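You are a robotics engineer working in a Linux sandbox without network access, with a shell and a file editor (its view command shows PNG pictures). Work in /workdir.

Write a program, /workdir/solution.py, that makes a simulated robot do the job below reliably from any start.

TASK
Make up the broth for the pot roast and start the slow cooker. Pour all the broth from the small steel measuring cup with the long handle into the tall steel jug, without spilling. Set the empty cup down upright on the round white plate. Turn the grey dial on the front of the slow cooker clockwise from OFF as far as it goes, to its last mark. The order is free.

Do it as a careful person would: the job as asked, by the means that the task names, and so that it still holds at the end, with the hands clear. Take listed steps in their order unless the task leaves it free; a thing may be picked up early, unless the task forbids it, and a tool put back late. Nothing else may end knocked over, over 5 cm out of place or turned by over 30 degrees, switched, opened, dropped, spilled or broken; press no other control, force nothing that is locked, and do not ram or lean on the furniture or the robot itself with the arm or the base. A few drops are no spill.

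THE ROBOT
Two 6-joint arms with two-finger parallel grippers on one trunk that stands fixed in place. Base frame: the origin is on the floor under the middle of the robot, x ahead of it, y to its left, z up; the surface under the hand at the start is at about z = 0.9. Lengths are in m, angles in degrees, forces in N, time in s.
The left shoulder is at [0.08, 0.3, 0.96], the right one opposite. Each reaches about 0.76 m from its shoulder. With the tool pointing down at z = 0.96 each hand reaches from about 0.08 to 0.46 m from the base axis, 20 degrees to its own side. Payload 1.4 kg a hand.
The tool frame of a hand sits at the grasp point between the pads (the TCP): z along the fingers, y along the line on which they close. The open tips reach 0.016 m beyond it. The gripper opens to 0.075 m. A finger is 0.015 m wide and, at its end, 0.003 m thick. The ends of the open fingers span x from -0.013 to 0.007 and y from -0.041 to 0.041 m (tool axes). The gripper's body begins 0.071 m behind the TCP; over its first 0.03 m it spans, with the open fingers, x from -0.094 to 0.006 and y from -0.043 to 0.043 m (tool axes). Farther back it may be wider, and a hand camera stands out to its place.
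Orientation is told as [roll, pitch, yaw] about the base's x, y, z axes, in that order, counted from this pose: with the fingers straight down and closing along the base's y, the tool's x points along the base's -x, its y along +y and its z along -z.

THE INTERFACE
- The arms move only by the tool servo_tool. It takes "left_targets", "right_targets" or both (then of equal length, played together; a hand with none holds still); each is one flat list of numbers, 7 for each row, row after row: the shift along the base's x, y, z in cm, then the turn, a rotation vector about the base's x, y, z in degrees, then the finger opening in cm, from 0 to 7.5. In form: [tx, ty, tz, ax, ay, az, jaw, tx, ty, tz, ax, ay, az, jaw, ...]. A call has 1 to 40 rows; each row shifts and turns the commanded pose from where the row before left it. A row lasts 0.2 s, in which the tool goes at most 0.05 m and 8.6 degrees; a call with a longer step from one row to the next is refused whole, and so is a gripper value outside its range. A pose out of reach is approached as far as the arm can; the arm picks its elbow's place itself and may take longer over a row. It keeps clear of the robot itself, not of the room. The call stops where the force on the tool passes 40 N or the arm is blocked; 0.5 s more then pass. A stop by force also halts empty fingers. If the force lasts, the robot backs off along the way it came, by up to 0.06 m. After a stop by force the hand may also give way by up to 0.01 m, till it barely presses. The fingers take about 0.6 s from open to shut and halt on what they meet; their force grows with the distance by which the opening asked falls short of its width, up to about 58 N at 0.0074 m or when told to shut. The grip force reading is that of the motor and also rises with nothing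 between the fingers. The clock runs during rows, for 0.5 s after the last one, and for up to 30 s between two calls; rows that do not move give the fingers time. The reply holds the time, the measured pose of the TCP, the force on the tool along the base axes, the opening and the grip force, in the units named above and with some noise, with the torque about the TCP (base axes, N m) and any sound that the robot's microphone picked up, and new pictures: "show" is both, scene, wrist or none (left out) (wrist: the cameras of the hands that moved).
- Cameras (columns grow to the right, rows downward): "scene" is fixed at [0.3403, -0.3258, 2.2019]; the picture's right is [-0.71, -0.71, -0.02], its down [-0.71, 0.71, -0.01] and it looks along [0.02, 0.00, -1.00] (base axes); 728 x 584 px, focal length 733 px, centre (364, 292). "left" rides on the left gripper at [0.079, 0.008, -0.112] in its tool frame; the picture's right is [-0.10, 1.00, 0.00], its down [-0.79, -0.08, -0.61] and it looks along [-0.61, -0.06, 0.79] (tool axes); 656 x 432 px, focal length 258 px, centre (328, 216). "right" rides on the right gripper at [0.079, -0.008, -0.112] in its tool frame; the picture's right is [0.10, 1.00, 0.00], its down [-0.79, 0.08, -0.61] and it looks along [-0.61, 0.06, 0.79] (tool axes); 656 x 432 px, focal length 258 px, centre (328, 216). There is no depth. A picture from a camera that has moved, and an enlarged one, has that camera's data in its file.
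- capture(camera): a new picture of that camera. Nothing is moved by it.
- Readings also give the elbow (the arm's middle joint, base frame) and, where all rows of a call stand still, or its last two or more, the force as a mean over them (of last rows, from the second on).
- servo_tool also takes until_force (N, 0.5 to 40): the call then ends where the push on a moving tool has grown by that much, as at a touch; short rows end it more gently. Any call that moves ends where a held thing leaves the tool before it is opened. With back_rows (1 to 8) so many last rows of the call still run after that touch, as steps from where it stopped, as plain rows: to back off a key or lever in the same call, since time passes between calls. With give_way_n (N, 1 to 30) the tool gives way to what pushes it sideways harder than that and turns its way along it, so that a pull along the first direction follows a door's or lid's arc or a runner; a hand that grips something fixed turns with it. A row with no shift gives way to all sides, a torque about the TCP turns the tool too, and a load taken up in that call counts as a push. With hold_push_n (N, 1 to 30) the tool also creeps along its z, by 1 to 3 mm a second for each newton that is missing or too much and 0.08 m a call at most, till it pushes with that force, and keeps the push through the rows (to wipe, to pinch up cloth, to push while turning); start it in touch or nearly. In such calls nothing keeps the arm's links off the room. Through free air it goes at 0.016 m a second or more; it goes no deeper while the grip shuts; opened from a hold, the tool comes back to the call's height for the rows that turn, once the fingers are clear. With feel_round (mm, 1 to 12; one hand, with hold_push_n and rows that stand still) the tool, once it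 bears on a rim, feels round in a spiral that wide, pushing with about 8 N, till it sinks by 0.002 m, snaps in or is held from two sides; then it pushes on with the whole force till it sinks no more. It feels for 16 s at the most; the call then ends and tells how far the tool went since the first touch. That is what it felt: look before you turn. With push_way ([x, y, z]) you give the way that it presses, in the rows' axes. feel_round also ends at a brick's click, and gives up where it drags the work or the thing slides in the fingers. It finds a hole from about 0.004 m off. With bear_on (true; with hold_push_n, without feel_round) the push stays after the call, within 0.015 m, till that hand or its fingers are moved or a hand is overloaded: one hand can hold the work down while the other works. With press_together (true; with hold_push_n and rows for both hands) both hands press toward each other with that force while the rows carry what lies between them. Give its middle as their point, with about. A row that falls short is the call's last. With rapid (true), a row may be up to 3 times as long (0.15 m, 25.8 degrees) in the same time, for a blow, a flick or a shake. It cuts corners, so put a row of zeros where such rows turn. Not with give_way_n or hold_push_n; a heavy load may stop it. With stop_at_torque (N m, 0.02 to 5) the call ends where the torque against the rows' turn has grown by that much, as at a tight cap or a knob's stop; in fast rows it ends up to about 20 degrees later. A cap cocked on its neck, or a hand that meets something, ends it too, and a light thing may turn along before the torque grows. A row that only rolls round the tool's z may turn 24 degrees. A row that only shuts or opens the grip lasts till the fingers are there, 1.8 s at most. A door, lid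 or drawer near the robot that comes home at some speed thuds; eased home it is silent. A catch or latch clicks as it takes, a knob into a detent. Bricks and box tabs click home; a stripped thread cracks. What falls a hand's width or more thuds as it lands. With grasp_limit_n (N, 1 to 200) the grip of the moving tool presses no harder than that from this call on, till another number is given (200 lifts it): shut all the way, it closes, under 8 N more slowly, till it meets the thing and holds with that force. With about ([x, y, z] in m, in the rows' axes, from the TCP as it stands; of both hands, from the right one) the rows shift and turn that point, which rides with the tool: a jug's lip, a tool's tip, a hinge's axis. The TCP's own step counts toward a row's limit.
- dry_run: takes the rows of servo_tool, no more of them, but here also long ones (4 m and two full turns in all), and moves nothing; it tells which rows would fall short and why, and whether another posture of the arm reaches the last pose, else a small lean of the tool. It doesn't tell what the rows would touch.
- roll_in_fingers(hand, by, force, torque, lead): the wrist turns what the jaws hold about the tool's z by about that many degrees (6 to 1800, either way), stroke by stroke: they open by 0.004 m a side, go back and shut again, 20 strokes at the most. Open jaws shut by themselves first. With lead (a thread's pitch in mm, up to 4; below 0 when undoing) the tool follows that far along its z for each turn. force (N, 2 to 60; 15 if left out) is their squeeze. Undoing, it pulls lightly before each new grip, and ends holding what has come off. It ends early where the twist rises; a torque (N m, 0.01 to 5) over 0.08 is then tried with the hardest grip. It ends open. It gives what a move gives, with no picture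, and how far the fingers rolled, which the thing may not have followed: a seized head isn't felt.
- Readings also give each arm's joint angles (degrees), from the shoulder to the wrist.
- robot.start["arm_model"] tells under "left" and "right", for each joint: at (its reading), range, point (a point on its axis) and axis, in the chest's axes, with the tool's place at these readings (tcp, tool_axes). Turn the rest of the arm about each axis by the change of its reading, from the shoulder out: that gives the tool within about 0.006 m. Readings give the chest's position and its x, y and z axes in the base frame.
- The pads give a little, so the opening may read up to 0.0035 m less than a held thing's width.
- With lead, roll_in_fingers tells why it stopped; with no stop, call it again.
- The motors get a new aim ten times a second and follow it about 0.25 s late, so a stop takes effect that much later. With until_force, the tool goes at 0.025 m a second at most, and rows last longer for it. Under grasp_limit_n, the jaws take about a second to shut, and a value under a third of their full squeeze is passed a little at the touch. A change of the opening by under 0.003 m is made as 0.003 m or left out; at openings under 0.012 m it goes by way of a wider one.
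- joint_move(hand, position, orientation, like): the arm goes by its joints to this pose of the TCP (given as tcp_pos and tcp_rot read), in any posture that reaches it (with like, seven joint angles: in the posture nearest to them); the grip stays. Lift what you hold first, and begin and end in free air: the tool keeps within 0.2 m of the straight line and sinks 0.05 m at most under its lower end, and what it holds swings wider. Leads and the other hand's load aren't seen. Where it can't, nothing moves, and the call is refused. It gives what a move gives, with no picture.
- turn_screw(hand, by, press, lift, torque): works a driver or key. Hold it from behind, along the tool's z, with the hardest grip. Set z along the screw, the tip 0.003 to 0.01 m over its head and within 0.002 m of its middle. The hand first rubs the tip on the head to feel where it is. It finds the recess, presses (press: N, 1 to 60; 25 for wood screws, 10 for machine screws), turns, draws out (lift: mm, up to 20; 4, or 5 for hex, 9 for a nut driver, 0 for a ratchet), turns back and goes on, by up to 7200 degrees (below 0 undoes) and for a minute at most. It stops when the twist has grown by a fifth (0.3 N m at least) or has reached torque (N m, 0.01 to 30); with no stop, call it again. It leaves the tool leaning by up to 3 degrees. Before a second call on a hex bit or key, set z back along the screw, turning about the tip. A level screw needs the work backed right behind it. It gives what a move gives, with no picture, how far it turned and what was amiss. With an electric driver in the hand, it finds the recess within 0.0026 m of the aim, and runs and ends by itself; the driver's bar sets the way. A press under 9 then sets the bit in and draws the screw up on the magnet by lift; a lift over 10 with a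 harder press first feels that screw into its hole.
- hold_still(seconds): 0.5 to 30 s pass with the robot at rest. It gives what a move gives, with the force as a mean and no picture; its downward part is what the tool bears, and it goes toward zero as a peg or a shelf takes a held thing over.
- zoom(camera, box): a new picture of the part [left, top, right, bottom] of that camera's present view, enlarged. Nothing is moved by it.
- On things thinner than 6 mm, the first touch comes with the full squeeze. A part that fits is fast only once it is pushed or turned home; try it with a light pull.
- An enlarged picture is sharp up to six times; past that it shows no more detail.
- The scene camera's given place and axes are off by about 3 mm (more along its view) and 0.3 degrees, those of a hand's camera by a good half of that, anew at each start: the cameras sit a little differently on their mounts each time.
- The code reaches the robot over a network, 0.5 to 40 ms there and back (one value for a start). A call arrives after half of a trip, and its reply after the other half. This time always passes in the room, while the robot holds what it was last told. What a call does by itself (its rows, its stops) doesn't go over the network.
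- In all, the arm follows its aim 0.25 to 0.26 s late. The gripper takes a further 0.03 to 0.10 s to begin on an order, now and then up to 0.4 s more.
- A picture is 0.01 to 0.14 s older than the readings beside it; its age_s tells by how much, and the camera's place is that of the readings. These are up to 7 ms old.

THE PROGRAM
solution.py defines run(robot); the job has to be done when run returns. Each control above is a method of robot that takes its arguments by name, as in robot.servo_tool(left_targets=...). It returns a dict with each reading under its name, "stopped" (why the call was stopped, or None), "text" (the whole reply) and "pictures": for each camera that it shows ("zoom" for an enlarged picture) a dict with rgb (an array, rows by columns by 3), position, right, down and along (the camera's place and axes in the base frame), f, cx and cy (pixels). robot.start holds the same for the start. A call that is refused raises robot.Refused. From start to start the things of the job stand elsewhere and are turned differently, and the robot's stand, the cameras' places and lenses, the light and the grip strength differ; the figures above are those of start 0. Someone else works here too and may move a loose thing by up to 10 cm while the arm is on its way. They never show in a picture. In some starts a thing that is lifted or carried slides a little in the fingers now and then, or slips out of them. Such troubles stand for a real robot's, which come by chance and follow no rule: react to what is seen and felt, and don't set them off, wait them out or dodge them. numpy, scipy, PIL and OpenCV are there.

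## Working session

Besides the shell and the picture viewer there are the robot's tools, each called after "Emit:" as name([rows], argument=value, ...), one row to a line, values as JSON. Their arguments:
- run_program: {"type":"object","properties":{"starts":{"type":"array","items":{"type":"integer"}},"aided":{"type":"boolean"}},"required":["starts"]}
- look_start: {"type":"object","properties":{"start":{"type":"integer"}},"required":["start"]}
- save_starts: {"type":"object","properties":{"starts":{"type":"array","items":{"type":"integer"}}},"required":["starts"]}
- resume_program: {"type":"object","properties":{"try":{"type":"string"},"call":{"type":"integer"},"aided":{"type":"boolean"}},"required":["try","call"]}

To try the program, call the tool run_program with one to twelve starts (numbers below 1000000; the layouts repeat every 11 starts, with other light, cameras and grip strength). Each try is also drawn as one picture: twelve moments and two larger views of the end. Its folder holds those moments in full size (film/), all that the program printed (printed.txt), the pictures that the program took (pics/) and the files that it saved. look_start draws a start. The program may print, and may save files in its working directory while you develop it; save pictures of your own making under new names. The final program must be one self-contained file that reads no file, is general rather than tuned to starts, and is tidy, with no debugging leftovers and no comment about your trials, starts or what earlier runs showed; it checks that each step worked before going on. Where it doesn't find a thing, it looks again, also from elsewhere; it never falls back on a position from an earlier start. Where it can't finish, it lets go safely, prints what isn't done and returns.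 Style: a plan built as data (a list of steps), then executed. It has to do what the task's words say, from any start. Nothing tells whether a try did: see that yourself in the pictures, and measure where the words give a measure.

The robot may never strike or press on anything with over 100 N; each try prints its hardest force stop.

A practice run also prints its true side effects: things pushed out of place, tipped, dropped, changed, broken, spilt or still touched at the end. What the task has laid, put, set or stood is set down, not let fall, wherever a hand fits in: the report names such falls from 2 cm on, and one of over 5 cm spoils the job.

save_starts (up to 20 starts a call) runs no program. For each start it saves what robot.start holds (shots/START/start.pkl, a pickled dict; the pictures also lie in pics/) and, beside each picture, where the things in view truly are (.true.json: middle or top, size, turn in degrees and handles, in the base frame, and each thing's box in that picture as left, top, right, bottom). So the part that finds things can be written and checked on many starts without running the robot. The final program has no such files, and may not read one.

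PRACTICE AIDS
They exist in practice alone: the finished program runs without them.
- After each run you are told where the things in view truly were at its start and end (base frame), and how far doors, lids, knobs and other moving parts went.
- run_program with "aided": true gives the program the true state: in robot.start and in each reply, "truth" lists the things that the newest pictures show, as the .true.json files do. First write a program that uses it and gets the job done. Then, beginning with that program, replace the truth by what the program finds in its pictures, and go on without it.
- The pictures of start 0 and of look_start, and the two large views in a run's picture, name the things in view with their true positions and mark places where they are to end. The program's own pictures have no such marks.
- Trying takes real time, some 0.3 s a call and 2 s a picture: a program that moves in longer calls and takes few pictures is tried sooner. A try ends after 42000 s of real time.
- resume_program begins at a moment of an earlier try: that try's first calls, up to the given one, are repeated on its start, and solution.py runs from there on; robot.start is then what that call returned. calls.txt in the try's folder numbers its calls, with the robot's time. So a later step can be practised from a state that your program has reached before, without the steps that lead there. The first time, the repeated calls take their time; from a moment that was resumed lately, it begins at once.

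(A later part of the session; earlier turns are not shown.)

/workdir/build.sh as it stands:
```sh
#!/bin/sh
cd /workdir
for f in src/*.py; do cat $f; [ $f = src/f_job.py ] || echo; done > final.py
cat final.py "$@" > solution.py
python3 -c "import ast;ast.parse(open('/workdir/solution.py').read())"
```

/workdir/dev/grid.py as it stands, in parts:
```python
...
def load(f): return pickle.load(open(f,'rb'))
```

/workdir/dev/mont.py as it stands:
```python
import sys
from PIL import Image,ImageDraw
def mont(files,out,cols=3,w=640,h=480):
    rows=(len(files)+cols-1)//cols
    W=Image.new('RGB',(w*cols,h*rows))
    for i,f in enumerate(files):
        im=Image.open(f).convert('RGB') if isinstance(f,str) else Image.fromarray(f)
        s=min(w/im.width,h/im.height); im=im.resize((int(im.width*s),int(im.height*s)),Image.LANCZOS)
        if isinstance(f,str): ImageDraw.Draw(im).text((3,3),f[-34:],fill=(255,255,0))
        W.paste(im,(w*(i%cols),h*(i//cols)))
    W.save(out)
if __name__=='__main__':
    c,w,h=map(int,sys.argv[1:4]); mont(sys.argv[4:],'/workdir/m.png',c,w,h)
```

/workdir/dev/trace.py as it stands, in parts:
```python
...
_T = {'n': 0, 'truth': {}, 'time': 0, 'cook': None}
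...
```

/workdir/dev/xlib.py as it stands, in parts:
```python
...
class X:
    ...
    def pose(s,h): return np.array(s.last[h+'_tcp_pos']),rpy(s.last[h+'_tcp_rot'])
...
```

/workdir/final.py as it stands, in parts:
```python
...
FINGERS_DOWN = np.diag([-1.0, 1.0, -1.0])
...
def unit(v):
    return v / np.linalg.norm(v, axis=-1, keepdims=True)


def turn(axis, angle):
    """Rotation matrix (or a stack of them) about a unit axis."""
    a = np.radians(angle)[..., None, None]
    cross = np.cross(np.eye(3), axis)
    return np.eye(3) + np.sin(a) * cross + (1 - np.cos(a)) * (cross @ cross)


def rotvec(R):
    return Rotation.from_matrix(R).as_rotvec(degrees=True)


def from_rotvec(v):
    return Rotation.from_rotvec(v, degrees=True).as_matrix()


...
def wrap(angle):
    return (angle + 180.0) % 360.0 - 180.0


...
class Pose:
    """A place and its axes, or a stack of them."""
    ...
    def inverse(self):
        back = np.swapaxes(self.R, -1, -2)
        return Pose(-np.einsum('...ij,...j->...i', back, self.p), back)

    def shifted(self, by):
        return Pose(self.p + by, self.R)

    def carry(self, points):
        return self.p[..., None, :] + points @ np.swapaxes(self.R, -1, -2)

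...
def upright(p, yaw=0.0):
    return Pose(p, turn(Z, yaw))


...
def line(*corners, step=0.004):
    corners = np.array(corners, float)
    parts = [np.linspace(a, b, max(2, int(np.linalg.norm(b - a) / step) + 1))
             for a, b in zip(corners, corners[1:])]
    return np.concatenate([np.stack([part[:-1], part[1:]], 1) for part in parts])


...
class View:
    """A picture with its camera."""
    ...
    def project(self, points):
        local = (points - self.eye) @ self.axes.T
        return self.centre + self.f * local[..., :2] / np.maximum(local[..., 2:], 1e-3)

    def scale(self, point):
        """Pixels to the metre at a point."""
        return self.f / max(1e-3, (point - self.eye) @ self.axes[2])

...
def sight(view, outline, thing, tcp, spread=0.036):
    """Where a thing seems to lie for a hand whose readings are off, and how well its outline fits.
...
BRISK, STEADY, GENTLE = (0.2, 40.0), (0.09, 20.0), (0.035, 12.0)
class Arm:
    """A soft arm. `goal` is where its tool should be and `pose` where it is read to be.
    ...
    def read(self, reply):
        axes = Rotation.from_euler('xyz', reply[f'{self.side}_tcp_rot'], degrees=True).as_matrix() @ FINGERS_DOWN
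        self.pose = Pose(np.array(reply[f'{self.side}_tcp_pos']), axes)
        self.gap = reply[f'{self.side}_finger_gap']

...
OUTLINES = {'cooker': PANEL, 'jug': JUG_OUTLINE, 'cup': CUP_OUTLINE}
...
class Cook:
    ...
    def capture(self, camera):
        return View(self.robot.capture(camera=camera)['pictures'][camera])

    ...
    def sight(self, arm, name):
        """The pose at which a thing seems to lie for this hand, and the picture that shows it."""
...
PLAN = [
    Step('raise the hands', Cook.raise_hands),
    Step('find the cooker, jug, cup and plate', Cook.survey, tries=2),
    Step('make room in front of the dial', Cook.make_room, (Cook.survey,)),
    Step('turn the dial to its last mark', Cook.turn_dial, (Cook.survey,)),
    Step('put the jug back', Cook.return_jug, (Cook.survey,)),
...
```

```bash
cd /workdir && python3 dev/mont.py 3 480 385 runs/013_start9/p01_s.jpg runs/013_start9/p08_sz.jpg runs/013_start6/p20_sz.jpg runs/013_start6/p21_sz.jpg runs/013_start6/p39_sz.jpg runs/013_start6/p19_l.jpg
```

```text
(no output)
```

View /workdir/m.png

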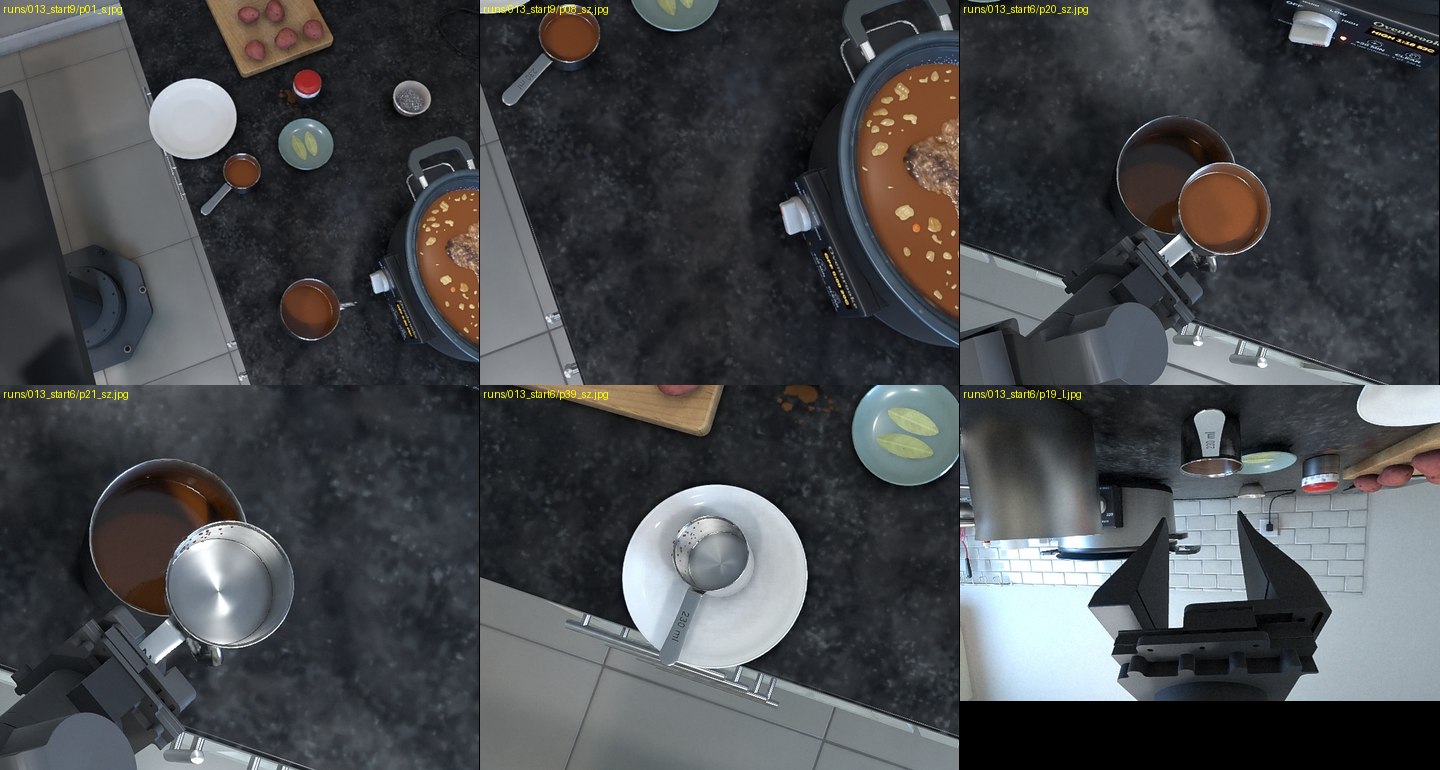

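```bash
cd /workdir && cat > dev/probe.py <<'E'

PLAN[:] = [s for s in PLAN if s.action in (Cook.raise_hands, Cook.survey, Cook.pour)]
DATA = []
def probe(tag, arm):
    r = _T['cook'].robot.r
    rep = r.capture(camera='scene')
    h = r.hold_still(seconds=0.5)
    DATA.append(dict(tag=tag, side=arm.side, q=h[arm.side + '_joint angles'], p=h[arm.side + '_tcp_pos'], rot=h[arm.side + '_tcp_rot'], truth=rep['truth'], model=r.start['arm_model']))
    pickle.dump(DATA, open('probe.pkl', 'wb'))
_follow = Arm.follow
def follow(self, poses, pace=GENTLE, pause=0):
    if pause == 8:
        probe('over', self)
        for k in range(0, len(poses), 7):
            _follow(self, poses[k:k + 7], pace); probe('tip', self)
    else:
        _follow(self, poses, pace, pause)
        if pause == 3: probe('back', self)
Arm.follow = follow
_grip = Arm.grip
def grip(self, *a):
    _grip(self, *a); probe('grip', self)
Arm.grip = grip
_pick = Cook.pick_up
def pick_up(self, *a):
    _pick(self, *a); probe('lift', self.load.arm)
Cook.pick_up = pick_up
E
./build.sh dev/trace.py dev/probe.py
```

```text
(no output)
```

Emit:
run_program(starts=[6,9,2,1], aided=true)

```text
start 6: the program ran to its end; ended at 62 s after 55 calls; force stops 0; side effects: measuring cup is still touched; something was spilt; picture: runs/014_start6/film.png
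truly, at the start (base frame, m): measuring cup middle [0.517, 0.063, 0.926], turned 175.0 degrees; steel jug middle [0.48, -0.133, 0.964], turned 52.0 degrees; side plate middle [0.461, 0.28, 0.91], turned -90.0 degrees; heat dial middle [0.686, -0.205, 0.972], turned to -60.0 degrees (shut -60.0, open 60.0); top drawer unit drawer middle [0.612, 0.362, 0.779], slid to 0.0 (shut 0.0, open 0.475); red potato middle [0.654, 0.385, 0.939], turned -45.0 degrees; clear key middle [0.695, -0.308, 0.963], slid to -0.0 (shut 0.0, open 0.002); timer key middle [0.695, -0.269, 0.963], slid to -0.0 (shut 0.0, open 0.002); bay leaf middle [0.666, 0.135, 0.905], turned -86.0 degrees; right pantry cupboard door middle [0.414, -0.399, 0.511], turned to 0.0 degrees (shut 0.0, open 108.0); second drawer unit drawer middle [0.612, 0.362, 0.635], slid to 0.0 (shut 0.0, open 0.475); red potato middle [0.669, 0.482, 0.939], turned -61.0 degrees; herb dish middle [0.681, 0.135, 0.909], turned -90.0 degrees; bay leaf middle [0.695, 0.135, 0.905], turned -95.0 degrees; kitchen timer middle [0.731, 0.26, 0.917], turned -78.0 degrees; dial middle [0.731, 0.26, 0.948], turned to 0.0 degrees (shut 0.0, open 355.0)
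truly, at the end (base frame, m): measuring cup middle [0.432, -0.138, 1.08], turned 151.0 degrees; steel jug middle [0.48, -0.133, 0.964], turned 52.0 degrees; side plate middle [0.461, 0.28, 0.91], turned -90.0 degrees; heat dial middle [0.686, -0.205, 0.972], turned to -60.0 degrees (shut -60.0, open 60.0); timer key middle [0.695, -0.269, 0.963], slid to -0.0 (shut 0.0, open 0.002); clear key middle [0.695, -0.308, 0.963], slid to -0.0 (shut 0.0, open 0.002); onion piece middle [0.774, -0.173, 1.065], turned -162.0 degrees; onion piece middle [0.781, -0.151, 1.066], turned -26.0 degrees; onion piece middle [0.754, -0.285, 1.065], turned -68.0 degrees; onion piece middle [0.769, -0.246, 1.066], turned -6.0 degrees; onion piece middle [0.795, -0.136, 1.065], turned -9.0 degrees; onion piece middle [0.797, -0.148, 1.065], turned -1.0 degrees; carrot slice middle [0.775, -0.266, 1.063], turned -119.0 degrees; onion piece middle [0.807, -0.126, 1.066], turned -21.0 degrees; onion piece middle [0.775, -0.298, 1.065], turned -118.0 degrees; bay leaf middle [0.666, 0.135, 0.905], turned -86.0 degrees
truly, parts that move: heat dial turns from -60 (shut) to 60 (open) degrees: -60 at the start, -60 to -60 on the way, -60 at the end; top drawer unit drawer slides from 0 (shut) to 475 (open) mm: 0 at the start, 0 to 0 on the way, 0 at the end; clear key slides from 0 (shut) to 2 (open) mm: -0 at the start, -0 to -0 on the way, -0 at the end; timer key slides from 0 (shut) to 2 (open) mm: -0 at the start, -0 to -0 on the way, -0 at the end; right pantry cupboard door turns from 0 (shut) to 108 (open) degrees: 0 at the start, 0 to 0 on the way, 0 at the end; second drawer unit drawer slides from 0 (shut) to 475 (open) mm: 0 at the start, 0 to 0 on the way, 0 at the end; dial turns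 from 0 (shut) to 355 (open) degrees: 0 at the start, 0 to 0 on the way, 0 at the end; left pantry cupboard door turns from 0 (shut) to 108 (open) degrees: 0 at the start, 0 to 0 on the way, 0 at the end

start 9: the program ran to its end; ended at 64 s after 57 calls; force stops 0; side effects: measuring cup is still touched; picture: runs/014_start9/film.png
truly, at the start (base frame, m): measuring cup middle [0.574, -0.009, 0.926], turned -151.0 degrees; steel jug middle [0.649, -0.313, 0.964], turned 167.0 degrees; side plate middle [0.553, 0.18, 0.91], turned -90.0 degrees; heat dial middle [0.786, -0.305, 0.972], turned to -60.0 degrees (shut -60.0, open 60.0); top drawer unit drawer middle [0.712, 0.262, 0.779], slid to 0.0 (shut 0.0, open 0.475); red potato middle [0.746, 0.285, 0.939], turned -45.0 degrees; red potato middle [0.761, 0.382, 0.939], turned -61.0 degrees; second drawer unit drawer middle [0.712, 0.262, 0.635], slid to 0.0 (shut 0.0, open 0.475); left pantry cupboard door middle [0.514, -0.201, 0.511], turned to 0.0 degrees (shut 0.0, open 108.0); timer key middle [0.795, -0.369, 0.963], slid to -0.0 (shut 0.0, open 0.002); clear key middle [0.795, -0.408, 0.963], slid to -0.0 (shut 0.0, open 0.002); wooden board middle [0.808, 0.415, 0.911], turned -87.0 degrees; red potato middle [0.821, 0.29, 0.941], turned 16.0 degrees; red potato middle [0.824, 0.371, 0.936], turned -72.0 degrees; right pantry cupboard door middle [0.514, -0.499, 0.511], turned to 0.0 degrees (shut 0.0, open 108.0)
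truly, at the end (base frame, m): measuring cup middle [0.61, -0.367, 1.077], turned -156.0 degrees; steel jug middle [0.649, -0.313, 0.964], turned 168.0 degrees; side plate middle [0.553, 0.18, 0.91], turned -90.0 degrees; heat dial middle [0.786, -0.305, 0.972], turned to -60.0 degrees (shut -60.0, open 60.0); timer key middle [0.795, -0.369, 0.963], slid to -0.0 (shut 0.0, open 0.002); clear key middle [0.795, -0.408, 0.963], slid to -0.0 (shut 0.0, open 0.002); onion piece middle [0.854, -0.385, 1.065], turned -68.0 degrees; garlic bit middle [0.85, -0.287, 1.067], turned -47.0 degrees; onion piece middle [0.865, -0.436, 1.066], turned -67.0 degrees; onion piece middle [0.869, -0.346, 1.066], turned -6.0 degrees; onion piece middle [0.875, -0.398, 1.065], turned -118.0 degrees; carrot slice middle [0.875, -0.366, 1.063], turned -119.0 degrees; onion piece middle [0.889, -0.384, 1.066], turned -57.0 degrees; onion piece middle [0.891, -0.403, 1.065], turned -33.0 degrees; onion piece middle [0.874, -0.273, 1.065], turned -162.0 degrees; onion piece middle [0.894, -0.368, 1.066], turned -128.0 degrees
truly, parts that move: heat dial turns from -60 (shut) to 60 (open) degrees: -60 at the start, -60 to -60 on the way, -60 at the end; top drawer unit drawer slides from 0 (shut) to 475 (open) mm: 0 at the start, 0 to 0 on the way, 0 at the end; second drawer unit drawer slides from 0 (shut) to 475 (open) mm: 0 at the start, 0 to 0 on the way, 0 at the end; left pantry cupboard door turns from 0 (shut) to 108 (open) degrees: 0 at the start, 0 to 0 on the way, 0 at the end; timer key slides from 0 (shut) to 2 (open) mm: -0 at the start, -0 to -0 on the way, -0 at the end; clear key slides from 0 (shut) to 2 (open) mm: -0 at the start, -0 to -0 on the way, -0 at the end;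 right pantry cupboard door turns from 0 (shut) to 108 (open) degrees: 0 at the start, 0 to 0 on the way, 0 at the end; dial turns from 0 (shut) to 355 (open) degrees: 0 at the start, 0 to 0 on the way, 0 at the end

start 2: the program ran to its end; ended at 99 s after 85 calls; force stops 0; side effects: measuring cup is still touched; picture: runs/014_start2/film.png
truly, at the start (base frame, m): measuring cup middle [0.471, 0.08, 0.926], turned 174.0 degrees; steel jug middle [0.54, -0.195, 0.964], turned 56.0 degrees; side plate middle [0.46, 0.28, 0.91], turned -90.0 degrees; heat dial middle [0.686, -0.205, 0.972], turned to -60.0 degrees (shut -60.0, open 60.0); top drawer unit drawer middle [0.612, 0.362, 0.779], slid to 0.0 (shut 0.0, open 0.475); bay leaf middle [0.665, 0.135, 0.905], turned -86.0 degrees; herb dish middle [0.68, 0.135, 0.909], turned -90.0 degrees; right pantry cupboard door middle [0.414, -0.399, 0.511], turned to 0.0 degrees (shut 0.0, open 108.0); bay leaf middle [0.694, 0.135, 0.905], turned -95.0 degrees; second drawer unit drawer middle [0.612, 0.362, 0.635], slid to 0.0 (shut 0.0, open 0.475); kitchen timer middle [0.73, 0.26, 0.917], turned -78.0 degrees; dial middle [0.73, 0.26, 0.948], turned to 0.0 degrees (shut 0.0, open 355.0); left pantry cupboard door middle [0.414, -0.101, 0.511], turned to 0.0 degrees (shut 0.0, open 108.0)
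truly, at the end (base frame, m): measuring cup middle [0.561, -0.246, 1.084], turned -130.0 degrees; steel jug middle [0.54, -0.195, 0.964], turned 56.0 degrees; side plate middle [0.46, 0.28, 0.91], turned -90.0 degrees; heat dial middle [0.686, -0.205, 0.972], turned to -60.0 degrees (shut -60.0, open 60.0); timer key middle [0.695, -0.269, 0.963], slid to -0.0 (shut 0.0, open 0.002); clear key middle [0.695, -0.308, 0.963], slid to -0.0 (shut 0.0, open 0.002); garlic bit middle [0.75, -0.187, 1.067], turned -47.0 degrees; onion piece middle [0.769, -0.246, 1.066], turned -6.0 degrees; onion piece middle [0.794, -0.268, 1.066], turned -128.0 degrees; onion piece middle [0.774, -0.173, 1.065], turned -162.0 degrees; onion piece middle [0.793, -0.365, 1.066], turned -67.0 degrees; onion piece middle [0.808, -0.31, 1.065], turned -114.0 degrees; onion piece middle [0.804, -0.34, 1.065], turned -56.0 degrees; onion piece middle [0.797, -0.148, 1.065], turned -1.0 degrees; onion piece middle [0.795, -0.136, 1.065], turned -9.0 degrees; onion piece middle [0.827, -0.314, 1.066], turned -120.0 degrees
truly, parts that move: heat dial turns from -60 (shut) to 60 (open) degrees: -60 at the start, -60 to -60 on the way, -60 at the end; top drawer unit drawer slides from 0 (shut) to 475 (open) mm: 0 at the start, 0 to 0 on the way, 0 at the end; right pantry cupboard door turns from 0 (shut) to 108 (open) degrees: 0 at the start, 0 to 0 on the way, 0 at the end; second drawer unit drawer slides from 0 (shut) to 475 (open) mm: 0 at the start, 0 to 0 on the way, 0 at the end; dial turns from 0 (shut) to 355 (open) degrees: 0 at the start, 0 to 0 on the way, 0 at the end; left pantry cupboard door turns from 0 (shut) to 108 (open) degrees: 0 at the start, 0 to 0 on the way, 0 at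 the end; timer key slides from 0 (shut) to 2 (open) mm: -0 at the start, -0 to -0 on the way, -0 at the end; clear key slides from 0 (shut) to 2 (open) mm: -0 at the start, -0 to -0 on the way, -0 at the end
Trying to pour the broth into the jug: the right arm was stopped: stopped in row 4 (right hand): the held thing left the tool; the commanded pose is now the measured one.

start 1: the program ran to its end; ended at 117 s after 79 calls; force stops 0; side effects: none; picture: runs/014_start1/film.png
truly, at the start (base frame, m): measuring cup middle [0.45, -0.119, 0.926], turned 163.0 degrees; steel jug middle [0.466, -0.283, 0.964], turned 83.0 degrees; side plate middle [0.542, 0.141, 0.91], turned 78.0 degrees; heat dial middle [0.686, -0.405, 0.972], turned to -60.0 degrees (shut -60.0, open 60.0); top drawer unit drawer middle [0.612, 0.162, 0.779], slid to 0.0 (shut 0.0, open 0.475); left pantry cupboard door middle [0.414, -0.301, 0.511], turned to 0.0 degrees (shut 0.0, open 108.0); second drawer unit drawer middle [0.612, 0.162, 0.635], slid to 0.0 (shut 0.0, open 0.475)
truly, at the end (base frame, m): measuring cup middle [0.45, -0.119, 0.926], turned 163.0 degrees; steel jug middle [0.466, -0.283, 0.964], turned 83.0 degrees; side plate middle [0.542, 0.141, 0.91], turned 78.0 degrees; heat dial middle [0.686, -0.405, 0.972], turned to -60.0 degrees (shut -60.0, open 60.0)
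truly, parts that move: heat dial turns from -60 (shut) to 60 (open) degrees: -60 at the start, -60 to -60 on the way, -60 at the end; top drawer unit drawer slides from 0 (shut) to 475 (open) mm: 0 at the start, 0 to 0 on the way, 0 at the end; left pantry cupboard door turns from 0 (shut) to 108 (open) degrees: 0 at the start, 0 to 0 on the way, 0 at the end; second drawer unit drawer slides from 0 (shut) to 475 (open) mm: 0 at the start, 0 to 0 on the way, 0 at the end; dial turns from 0 (shut) to 355 (open) degrees: 0 at the start, 0 to 0 on the way, 0 at the end
Trying to pour the broth into the jug: the cup is not in the fingers.
Trying to pour the broth into the jug: the cup is not in the fingers.
Trying to pour the broth into the jug: the cup is not in the fingers.
Trying to pour the broth into the jug: the cup is not in the fingers.
Not done: pour the broth into the jug.
```

```bash
cd /workdir; cat > dev/tr.sh <<'E'
#!/bin/sh
# tr.sh run_dir from to : condensed trace
sed -n "/$2/,/${3:-ZZZZ}/p" runs/$1/trace.txt | grep -v -E ' (park|travel)( [0-9.]*)?$' | sed 's/ jug (\[[^)]*)//; s/ dial [-0-9.]*$//; s/ F \[[^]]*\] \[[^]]*\]//; s/  */ /g' | cut -c1-140
E
chmod +x dev/tr.sh; dev/tr.sh 014_start1 'STEP pour' recover; dev/tr.sh 014_start2 'STEP pour' 'safest pour' | grep -v ' err ' ; python3 dev/mont.py 3 480 385 $(ls runs/014_start1/p*_l.jpg | head -1) runs/014_start1/film/*_0[2]*.png  $(ls runs/014_start6/p*.jpg | tail -2) 2>&1 | tail -1; ls runs/014_start1/film runs/014_start6/pics
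```

```text
 8.3 STEP pour the broth into the jug
 8.3 locate jug
 8.3 pic p06_sz # 10 cup ([0.45, -0.119, 0.926], 163.0, 0)
 8.3 jug [ 0.468 -0.262 1.027] yaw -98 merit 0.59
 8.3 locate plate
 8.3 pic p07_sz # 11 cup ([0.45, -0.119, 0.926], 163.0, 0)
 8.3 plate [0.539 0.142 0.92 ] yaw 4 merit 0.64
 8.3 locate cup
 8.3 pic p08_sz # 12 cup ([0.45, -0.119, 0.926], 163.0, 0)
 8.3 cup [ 0.489 -0.132 0.951] yaw 163 merit 0.85
 8.3 safest take the cup where it has to go: left risk 0.13 cost 0.62 lean 58 at [ 0.1 0. -0.007]
 8.3 pick_up cup 0.035
 18.3 l # 13 30 [ 0.362 -0.093 1.007] err [ 1. -1. -4.] [-0.2 0.2 -0.3] gap 0.055 0.0 
 18.3 pic p09_l # 14 cup ([0.45, -0.119, 0.926], 163.0, 0)
 18.3 sight merit 0.65 shift [ -1.118 -12.288 23.058] turn [9. 2. 3.6]
 19.7 l # 15 3 [ 0.389 -0.121 1.017] err [-2. -1. 1.] [-0.8 -0.2 -0.8] gap 0.055 0.0 
 21.4 l # 16 6 [ 0.389 -0.121 0.979] err [-1. -1. 4.] [-0.7 -0.1 -0.7] gap 0.055 0.0 
 22.2 l # 17 1 [ 0.39 -0.119 0.974] err [-1. 1. -1.] [-0.1 0.2 -0.3] gap 0.055 0.0 
 23.7 l # 18 3 [ 0.39 -0.119 0.973] err [-0. 1. -2.] [ 0.1 0. -0.1] gap 0.0 41.0 
 23.7 TROUBLE pick_up the cup is not in the fingers
 23.7 recover
 8.9 STEP pour the broth into the jug
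 8.9 locate jug
 8.9 pic p06_sz # 10 cup ([0.471, 0.08, 0.926], 174.0, 0)
 8.9 jug [ 0.552 -0.168 1.027] yaw -124 merit 0.61
 8.9 locate plate
 8.9 pic p07_sz # 11 cup ([0.471, 0.08, 0.926], 174.0, 0)
 8.9 plate [0.458 0.287 0.92 ] yaw 1 merit 0.60
 8.9 locate cup
 8.9 pic p08_sz # 12 cup ([0.471, 0.08, 0.926], 174.0, 0)
 8.9 cup [0.512 0.084 0.951] yaw 176 merit 0.96
 8.9 safest take the cup where it has to go: right risk 0.20 cost 0.44 lean 55 at [ 0.078 0. -0.007]
 8.9 pick_up cup 0.035
 18.2 pic p09_r # 14 cup ([0.471, 0.08, 0.926], 174.0, 0)
 18.2 sight merit 0.55 shift [ 5.084 -21.498 -2.851] turn [ 3.5 0.5 -3.2]
 33.1 safest pour: right risk 0.07 cost 0.11 lean 54 at [ 0.07 0.015 -0.007]
FileNotFoundError: [Errno 2] No such file or directory: 'runs/014_start1/film/*_0[2]*.png'
runs/014_start1/film:
00_0s.png
01_8s.png
02_24s.png
03_27s.png
04_44s.png
05_52s.png
06_73s.png
07_80s.png
08_91s.png
09_106s.png
10_108s.png
11_117s.png

runs/014_start6/pics:
000_left.json
000_left.png
000_right.json
000_right.png
000_scene.json
000_scene.png
006_scene.json
006_scene.png
007_zoom.json
007_zoom.png
008_zoom.json
008_zoom.png
009_zoom.json
009_zoom.png
010_zoom.json
010_zoom.png
011_zoom.json
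011_zoom.png
012_zoom.json
012_zoom.png
013_zoom.json
013_zoom.png
016_left.json
016_left.png
022_scene.json
022_scene.png
032_scene.json
032_scene.png
040_zoom.json
040_zoom.png
043_scene.json
043_scene.png
046_scene.json
046_scene.png
049_scene.json
049_scene.png
052_scene.json
052_scene.png
055_scene.json
055_scene.png
059_scene.json
059_scene.png
061_zoom.json
061_zoom.png
```

```bash
cd /workdir && cat > dev/sv.py <<'E'
"""Draw sight results: sv.py name file.pkl ..."""
import sys,pickle,glob
for f in sorted(glob.glob('/workdir/src/*.py')): exec(open(f).read())
np.set_printoptions(suppress=True,precision=1,linewidth=160)
def draw(im,view,outline,pose,col,k,org):
    for a,b in view.project(pose.carry(outline.reshape(-1,3))).reshape(-1,2,2):
        cv2.line(im,tuple(((a-org)*k).astype(int)),tuple(((b-org)*k).astype(int)),col,1,cv2.LINE_AA)
if __name__=='__main__':
  name=sys.argv[1];ims=[]
  for f in sys.argv[2:]:
    d=pickle.load(open(f,'rb'));view=View(d['pic']);T=Pose(*d['scene'][name]);side='left' if f.split('_')[-1][0]=='l' else 'right'
    r=sight(view,OUTLINES[name],T,d['tcp'][side][0])
    c=view.project(T.carry(OUTLINES[name].reshape(-1,3))).mean(0);h=int(.085*view.scale(T.p))+25;org=c-h;k=400/(2*h)
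    M=np.array([[k,0,-org[0]*k+.5*k-.5],[0,k,-org[1]*k+.5*k-.5]]);im=cv2.warpAffine(view.rgb,M,(400,400),flags=cv2.INTER_CUBIC)
    raw=im.copy()
    draw(im,view,OUTLINES[name],T,(255,0,0),k,org)
    if r: draw(im,view,OUTLINES[name],r[0],(0,255,0),k,org);print(f,round(r[1],2),(r[0].p-T.p)*1000,rotvec(r[0].R@T.R.T))
    ims.append(np.vstack([raw,im]))
  cv2.imwrite('/workdir/m.png',np.hstack(ims)[...,::-1])
E
python3 dev/sv.py cup runs/014_start1/p09_l.pkl runs/014_start2/p09_r.pkl runs/014_start6/p09_l.pkl runs/014_start9/p09_r.pkl
```

```text
runs/014_start1/p09_l.pkl 0.65 [ -1.1 -12.3  23.1] [9.  2.  3.6]
runs/014_start2/p09_r.pkl 0.55 [  5.1 -21.5  -2.9] [ 3.5  0.5 -3.2]
runs/014_start6/p09_l.pkl 0.64 [ -0.7  16.3 -18.8] [5.8 2.3 0.8]
runs/014_start9/p09_r.pkl 0.6 [ -1.1  -9.8 -10.7] [-1.4  1.5  0.9]
```

View /workdir/m.png

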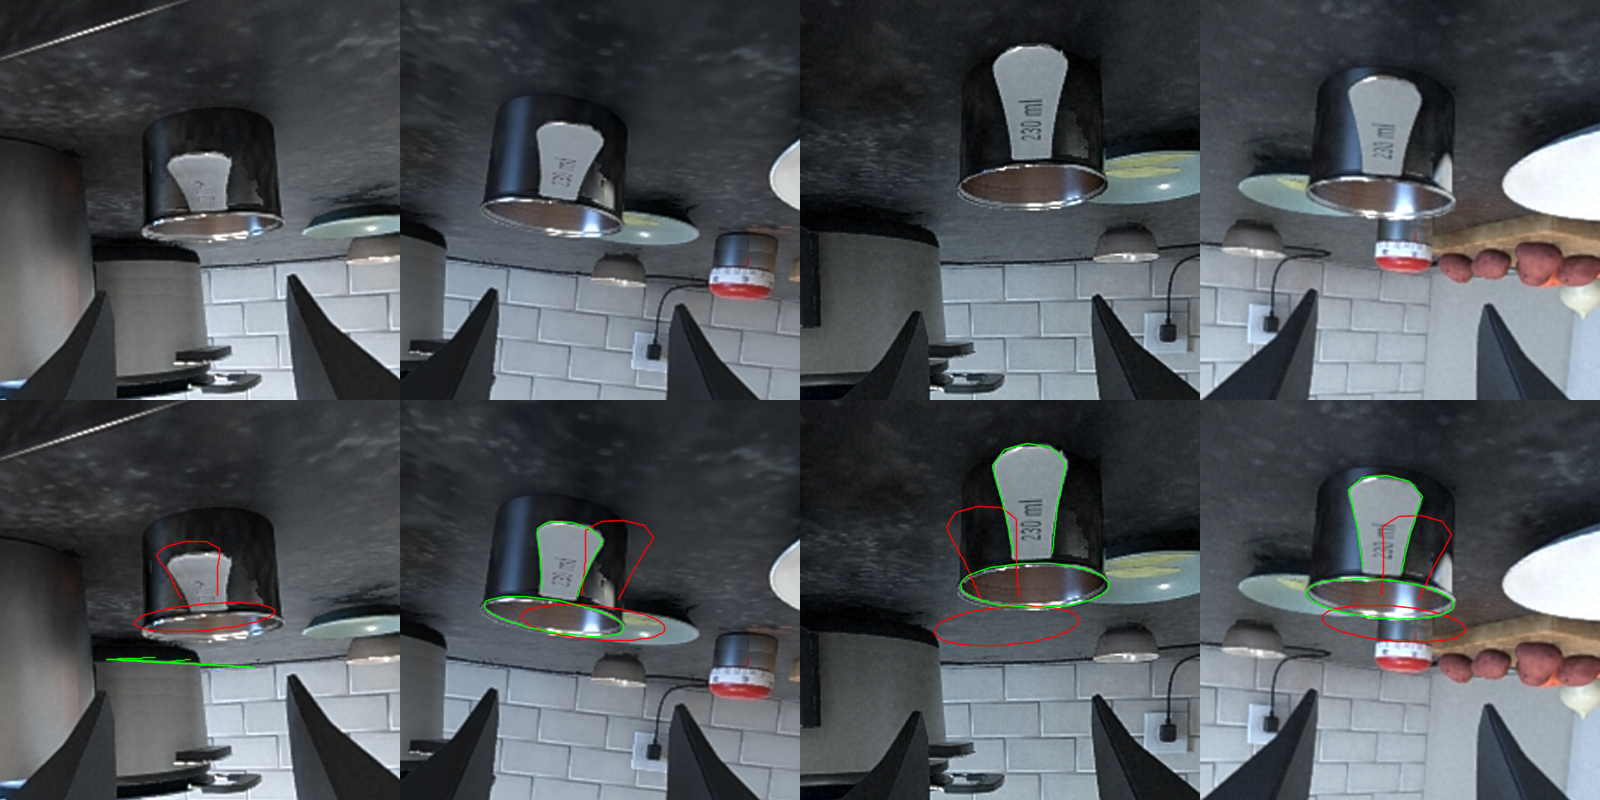

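```bash
cd /workdir && cat > dev/m1.py <<'E'
import sys,pickle,glob
for f in sorted(glob.glob('/workdir/src/*.py')): exec(open(f).read())
np.set_printoptions(suppress=True,precision=1,linewidth=160)
def fk(q,side,model):
    m=model[side];p=np.array(m['tcp'],float);R=np.array(m['tool_axes'],float).T
    J=m['joints']
    for j,a in reversed(list(zip(J,q))):
        T=turn(unit(np.array(j['axis'],float)),np.float64(a-j['at']));o=np.array(j['point']);p=o+T@(p-o);R=T@R
    return Pose(p+[0,0,.96],R)
def read(d): return Pose(np.array(d['p']),Rotation.from_euler('xyz',d['rot'],degrees=True).as_matrix()@FINGERS_DOWN)
PTS=np.array([[.0435,0,-.0255],[.09,0,0.]])
def cup_of(d):
    t=[t for t in d['truth'] if t['name']=='measuring cup'];return t[0] if t else None
if __name__=='__main__':
  for run in sys.argv[1:]:
    D=[d for d in pickle.load(open(f'/workdir/runs/{run}/probe.pkl','rb'))]
    k=max(i for i,d in enumerate(D) if d['tag']=='lift');print(run)
    t=cup_of(D[k-1]);C=upright(np.zeros(3),t['yaw']);C=C.shifted(np.array(t['centre'])-C.carry(PTS)[0]);print(C.carry(PTS)[1]*1000-np.array(t['handles'][0])*1000)
    g=read(D[k-1]).inverse()@C
    for d in D[k-1:]:
        t=cup_of(d)
        if not t: continue
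        P=read(d)@g;e=(np.array([t['centre'],t['handles'][0]])-P.carry(PTS))*1000
        print(d['tag'].ljust(5),np.round(d['q']).astype(int),'true-toolmodel',e[0],e[1],'tilt',t['tilt'],round(np.degrees(np.arccos(P.R[2,2]))),'yaw',t['yaw'],round(P.yaw))
E
python3 dev/m1.py 014_start6 014_start9 014_start2; python3 dev/mont.py 4 400 320 runs/014_start6/pics/04[0369]_*.png runs/014_start6/pics/05[259]_*.png runs/014_start6/pics/061*.png
```

```text
014_start6
[ 1.6 -0.6  1.5]
grip  [ 35  18   0 108   6 117  16] true-toolmodel [ 0. -0.  0.] [-1.6  0.6 -1.5] tilt 0 0 yaw 177.0 177
lift  [ 35  16   0 103  14 117  16] true-toolmodel [-2.6  1.  -3.4] [-2.1  1.3 -0.8] tilt 4 0 yaw 176.0 177
over  [ 56  28   0  61  42 112  11] true-toolmodel [-3.8 -2.3 -5.6] [-3.3 -4.3 -0.9] tilt 8 0 yaw 150.0 150
tip   [ 52  25   0  67  35 104  36] true-toolmodel [-10.6 -10.   -6. ] [-7.5 -8.7 -1.4] tilt 26 26 yaw 157.0 162
tip   [ 50  17   0  90  10 100  60] true-toolmodel [-12.9 -15.7  -0.2] [ -9.6 -10.2   1.8] tilt 53 54 yaw 163.0 172
tip   [ 50  15   0 110 -25 105  83] true-toolmodel [-12.  -16.4   8.4] [-9.1 -9.4  8.2] tilt 82 83 yaw 171.0 -178
tip   [ 55  25   0 117 -60 119 100] true-toolmodel [-11.8 -14.   16. ] [-9.3 -7.  12.8] tilt 110 111 yaw -180.0 -170
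back  [ 56  28   0  60  41 113  11] true-toolmodel [-4.5 -2.8 -5.2] [-3.2 -4.2  0.2] tilt 5 2 yaw 151.0 151
014_start9
[1.9 1.2 1.5]
grip  [29 29  0 92  6 90  0] true-toolmodel [ 0. -0. -0.] [-1.9 -1.2 -1.5] tilt 0 0 yaw -152.0 -152
lift  [29 27  0 86 13 90 -1] true-toolmodel [-2.8 -0.9 -3.6] [-2.6 -0.8 -1.6] tilt 4 1 yaw -151.0 -152
over  [-16  30   0  56  50  59 -28] true-toolmodel [-1.8 -9.8 -3.1] [-1.4 -9.1 -0.9] tilt 5 0 yaw -156.0 -156
tip   [-11  19   0  74  33  72 -46] true-toolmodel [  0.1 -14.2   1.4] [ -0.4 -10.5   5.2] tilt 30 27 yaw -155.0 -150
tip   [ -5   8   0  99   5  82 -66] true-toolmodel [  0.1 -16.5   9.8] [-1.3 -8.8 11.7] tilt 58 55 yaw -154.0 -145
tip   [ -3   5   0 121 -32  84 -88] true-toolmodel [ -3.6 -15.1  19.7] [-5.8 -6.4 17.9] tilt 86 84 yaw -151.0 -140
tip   [  -4   15    0  132  -68   76 -108] true-toolmodel [-9.  -8.4 27.1] [-11.2  -0.9  21.3] tilt 114 112 yaw -145.0 -135
back  [-16  28   0  57  48  59 -28] true-toolmodel [-3.2 -8.  -5. ] [-1.9 -6.5  1.5] tilt 9 2 yaw -156.0 -156
014_start2
[ 1.5 -0.2  1.5]
grip  [ 57  28   0  88  28 134  47] true-toolmodel [-0. -0.  0.] [-1.5  0.2 -1.5] tilt 0 0 yaw 179.0 179
lift  [ 57  27   0  82  36 133  47] true-toolmodel [ 0.6 -0.  -2.7] [-1.2  0.3 -2.6] tilt 2 1 yaw 180.0 179
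over  [ -8  26   0  58  61  47 -40] true-toolmodel [10.  -1.8  0.8] [ 8.2 -0.   4.7] tilt 8 1 yaw -130.0 -129
tip   [ -2   6   0  87  35  62 -49] true-toolmodel [ 9.5 -5.9  8.5] [ 7.3 -0.  14. ] tilt 32 27 yaw -135.0 -129
tip   [  7  -9   0 113   7  77 -63] true-toolmodel [ 5.8 -4.4 19.3] [ 1.7  4.2 20.7] tilt 60 55 yaw -139.0 -128
tip   [ 14 -14   0 137 -30  88 -83] true-toolmodel [-2.  -2.7 27.5] [-6.6  6.9 25.1] tilt 88 85 yaw -140.0 -127
tip   [  16   -3    0  151  -70   88 -106] true-toolmodel [-12.    0.3  32.2] [-14.7   8.8  24.5] tilt 116 113 yaw -140.0 -128
back  [ -8  24   0  58  59  48 -40] true-toolmodel [ 8.1 -3.4 -1. ] [8.3 1.3 7. ] tilt 13 2 yaw -130.0 -129
```

```bash
cd /workdir && python3 - <<'E'
import cv2,json,numpy as np,glob
ims=[]
for n in ('032','043','046','049','052','055','059'):
    im=cv2.imread(f'runs/014_start6/pics/{n}_scene.png');j=json.load(open(f'runs/014_start6/pics/{n}_scene.json')) if n=='032' else j
    c=(440,240) if 0 else None
    ims.append(im)
import pickle,sys
for f in sorted(glob.glob('/workdir/src/*.py')): exec(open(f).read())
v=View(pickle.load(open('runs/014_start6/p01_s.pkl','rb'))['pic']);u,w=v.project(np.array([.48,-.11,1.03])).astype(int)
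t=[cv2.resize(im[w-90:w+90,u-90:u+90],(400,400),interpolation=cv2.INTER_CUBIC) for im in ims]
t.append(cv2.resize(cv2.imread('runs/014_start6/pics/061_zoom.png'),(400,400)))
cv2.imwrite('m.png',np.vstack([np.hstack(t[:4]),np.hstack(t[4:])]))
E
```

```text
(no output)
```

View /workdir/m.png

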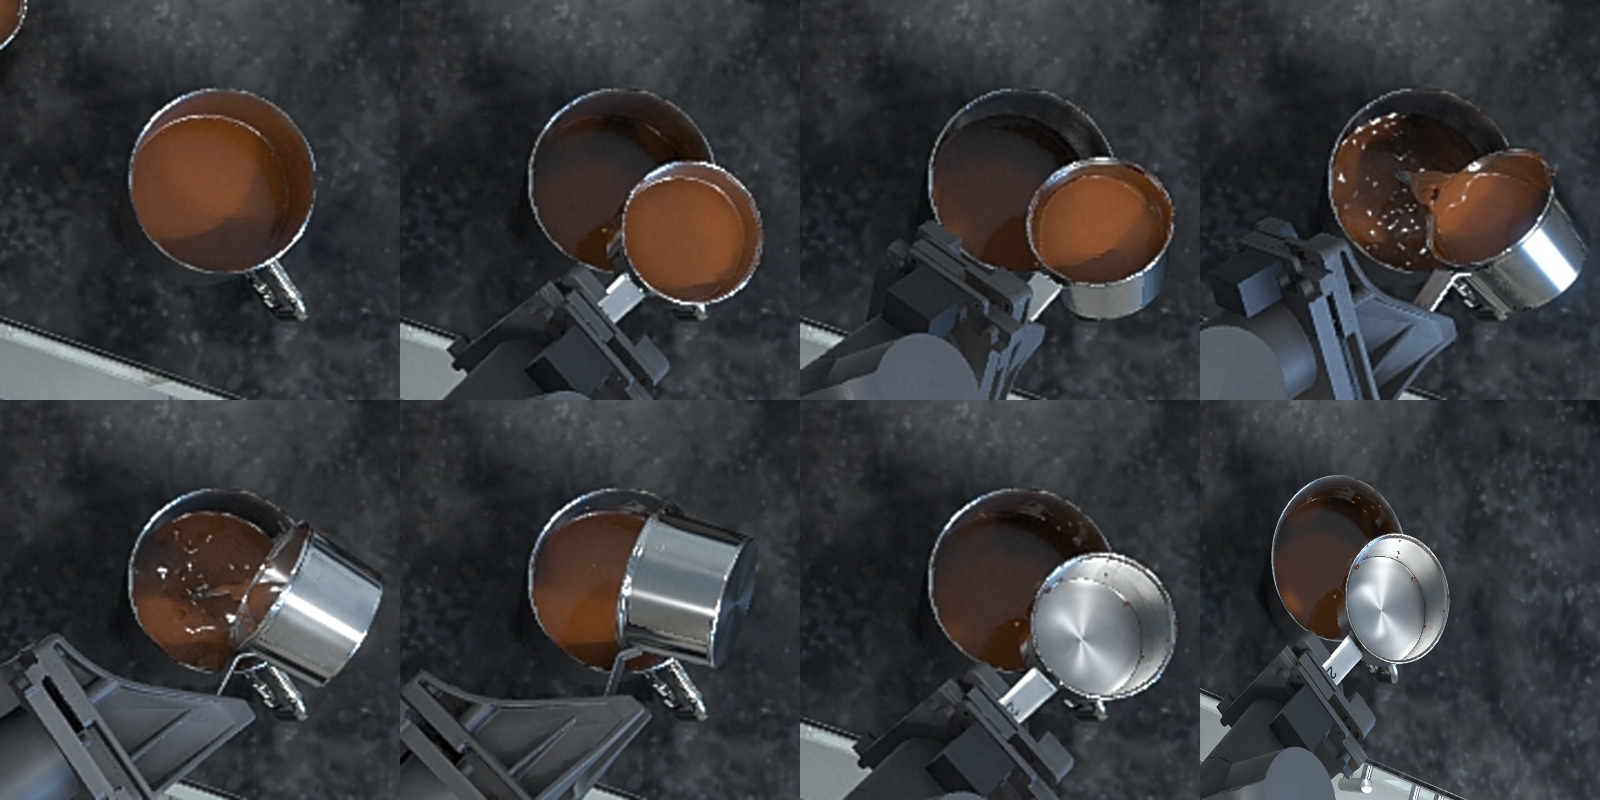

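```bash
cd /workdir && python3 -c "
import pickle
D=pickle.load(open('runs/014_start6/probe.pkl','rb'));print(D[0]['model']['left'])" && cat > dev/m2.py <<'E'
exec(open('/workdir/dev/m1.py').read().split("if __name__")[0])
def axes_at(q,side,model):
    """joint axes and points in the base frame"""
    J=model[side]['joints'];A=[];P=[];T=Pose(np.array([0,0,.96]))
    for j,a in zip(J,q):
        ax=unit(np.array(j['axis'],float));o=np.array(j['point'],float)
        A.append(T.R@ax);P.append(T.carry(o[None])[0]);R=turn(ax,np.float64(a-j['at']));T=T@Pose(o-R@o,R)
    k=[0,1,3,4,5,6];return np.array(A)[k],np.array(P)[k]
def biased(d,dq):
    A,P=axes_at(d['q'],d['side'],d['model']);T=read(d)
    for a,o,x in reversed(list(zip(A,P,dq))):
        R=turn(a,np.float64(x));T=Pose(o-R@o,R)@T
    return T
PTS=np.array([[.0435,0,-.0255],[.0915,0,-.0015]])
if __name__=='__main__':
 for run in sys.argv[1:]:
    D=[d for d in pickle.load(open(f'/workdir/runs/{run}/probe.pkl','rb'))]
    k=max(i for i,d in enumerate(D) if d['tag']=='lift');print(run)
    t=cup_of(D[k-1]);C=upright(np.zeros(3),t['yaw']);C=C.shifted(np.array(t['centre'])-C.carry(PTS)[0])
    def model(x,d):
        g=biased(D[k-1],x[:6]).inverse()@C
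        return biased(d,x[:6])@g@Pose(x[6:9]/1000,from_rotvec(x[9:12]))
    def res(x,show=False):
        r=[]
        for d in D[k:]:
            t=cup_of(d);P=model(x,d);e=(np.array([t['centre'],t['handles'][0]])-P.carry(PTS))*1000
            dt=t['tilt']-np.degrees(np.arccos(P.R[2,2]));dy=wrap(t['yaw']-P.yaw)
            r+=[*e.ravel(),dt,dy]
            if show: print(d['tag'].ljust(5),e[0],e[1],round(dt),round(dy))
        return np.r_[r,x[:6]/3,x[6:12]/5]
    x=optimize.least_squares(res,np.zeros(12)).x;res(x,True);print('dq',x[:6],'droop',x[6:])
    g=C.inverse()@biased(D[k-1],x[:6]);print('true tcp in cup',g.p*1000,'read',(C.inverse()@read(D[k-1])).p*1000)
E
python3 dev/m2.py 014_start6 014_start9 014_start2
```

```text
{'at': [-0.25, 7.44, 0.0, 117.62, 55.51, 90.27, -0.28], 'range': [[-148.0, 173.0], [-88.0, 118.0], [0.0, 0.0], [2.0, 175.0], [-88.0, 88.0], [2.0, 178.0], [-118.0, 118.0]], 'point': [[0.06, 0.3, -0.0409], [0.08, 0.3001, 0.0], [0.08, 0.3001, 0.0], [0.1142, 0.3002, 0.2618], [0.3492, 0.3013, 0.1702], [0.388, 0.3015, 0.0958], [0.3481, 0.3014, 0.0609]], 'axis': [[0.0, 0.0, -1.0], [-0.0044, 1.0, 0.0], [0.0, 0.0, 0.0], [-0.0044, 1.0, 0.0], [-0.0044, 1.0, 0.0], [0.9999, 0.0044, -0.0098], [0.0099, -0.0046, 0.9999]], 'slides': [False, False, False, False, False, False, False], 'tcp': [0.3028, 0.3021, -0.0697], 'tool_axes': [[-1.0, 0.0005, 0.0099], [0.0005, 1.0, 0.0046], [-0.0099, 0.0046, -0.9999]]}
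014_start6Traceback (most recent call last):
  File "/workdir/dev/m2.py", line 31, in <module>
    x=optimize.least_squares(res,np.zeros(12)).x;res(x,True);print('dq',x[:6],'droop',x[6:])
      ~~~~~~~~~~~~~~~~~~~~~~^^^^^^^^^^^^^^^^^^
    return func(*args, **kwargs)
    vector_fun = VectorFunction(
        fun_wrapped,
    ...<6 lines>...
        workers=workers
    )
    self._update_fun()
    ~~~~~~~~~~~~~~~~^^
    self.f = self.fun_wrapped(xp_copy(self.x))
             ~~~~~~~~~~~~~~~~^^^^^^^^^^^^^^^^^
    return np.atleast_1d(self.fun(x))
                         ~~~~~~~~^^^
    return self.f(x, *self.args, **self.kwargs)
           ~~~~~~^^^^^^^^^^^^^^^^^^^^^^^^^^^^^^
  File "/workdir/dev/m2.py", line 26, in res
    t=cup_of(d);P=model(x,d);e=(np.array([t['centre'],t['handles'][0]])-P.carry(PTS))*1000
                  ~~~~~^^^^^
  File "/workdir/dev/m2.py", line 21, in model
    g=biased(D[k-1],x[:6]).inverse()@C
      ~~~~~~^^^^^^^^^^^^^^
  File "/workdir/dev/m2.py", line 10, in biased
    A,P=axes_at(d['q'],d['side'],d['model']);T=read(d)
        ~~~~~~~^^^^^^^^^^^^^^^^^^^^^^^^^^^^^
  File "/workdir/dev/m2.py", line 4, in axes_at
    J=model[side]['joints'];A=[];P=[];T=Pose(np.array([0,0,.96]))
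      ~~~~~~~~~~~^^^^^^^^^^
KeyError: 'joints'
```

```bash
cd /workdir && sed -i "s/J=model\[side\]\['joints'\];A=/m=model[side];J=[dict(at=a,point=p,axis=x) for a,p,x in zip(m['at'],m['point'],m['axis'])];A=/; s/ax=unit(np.array(j\['axis'\],float))/ax=np.array(j['axis'],float)/" dev/m2.py && python3 dev/m2.py 014_start6 014_start9 014_start2
```

```text
014_start6
lift  [1.4 2.5 2.9] [0.1 3.5 1.3] -3 0
over  [ 0.4 -0.5 -1.5] [-0.1 -0.8 -1. ] 1 0
tip   [-1.8 -1.1 -1.3] [-1.5 -1.3 -0.6] 1 0
tip   [-1.  -0.8  0.8] [-1.1  0.1  0.8] 0 -1
tip   [0.8 0.7 0.8] [0.6 1.2 1.5] 0 -1
tip   [ 0.2 -0.4 -1.2] [ 0.5  0.1 -0.9] -1 -1
back  [-0.2 -0.5 -1.3] [ 0.  -0.6 -0.2] 0 1
dq [ 1.5 -2.1  2.4 -3.1  1.7  0.4] droop [  1.1   2.9 -11.4  -2.3  -7.   -0.6]
true tcp in cup [ 80.8  -1.  -12.5] read [ 75.9  -7.9 -22.7]
014_start9
lift  [ 3.   3.1 -0.3] [ 1.4  2.8 -2.7] -3 0
over  [-0.  -1.5  1.5] [-1.4 -2.2 -1. ] -3 0
tip   [-0.6 -1.  -0.6] [-1.4 -1.6 -0.3] 0 0
tip   [-0.6 -1.4 -1. ] [-0.9  0.3 -0.1] 1 -2
tip   [-0.3 -1.  -0. ] [-0.8  1.1  0.5] 0 -2
tip   [0.9 2.  0.6] [-0.2  3.6  0.2] 0 -2
back  [-1.6  0.5 -0.5] [-1.9  0.4  1.2] 1 0
dq [ 0.5 -0.9  1.  -3.1 -0.3  0.3] droop [ 4.3  0.4 -8.7 -0.  -7.2  0.6]
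true tcp in cup [74.   0.5 -6.1] read [ 79.3   6.6 -16. ]
014_start2
lift  [ 6.8  1.1 -1.1] [ 1.5  2.7 -7.7] -9 0
over  [-0.9  0.3 -0.7] [-2.8 -1.5 -2.3] -3 0
tip   [-1.6 -2.3 -0.7] [-1.6 -1.6  1.5] 0 -1
tip   [-1.7 -0.7  1.2] [-2.2  1.7  3. ] 0 -3
tip   [-1.   0.6  1.6] [-2.5  3.6  3.6] -1 -3
tip   [0.5 1.7 0.4] [-1.1  4.3  0.6] 0 -4
back  [-2.9 -1.3 -3.4] [-2.4 -0.3 -0.8] 2 0
dq [ 0.6 -2.1  2.1 -3.5 -1.   0. ] droop [  2.3   1.3  -9.6  -1.3 -10.3   0.6]
true tcp in cup [79.  -1.3  1.6] read [75.1  7.3 -8.1]
```

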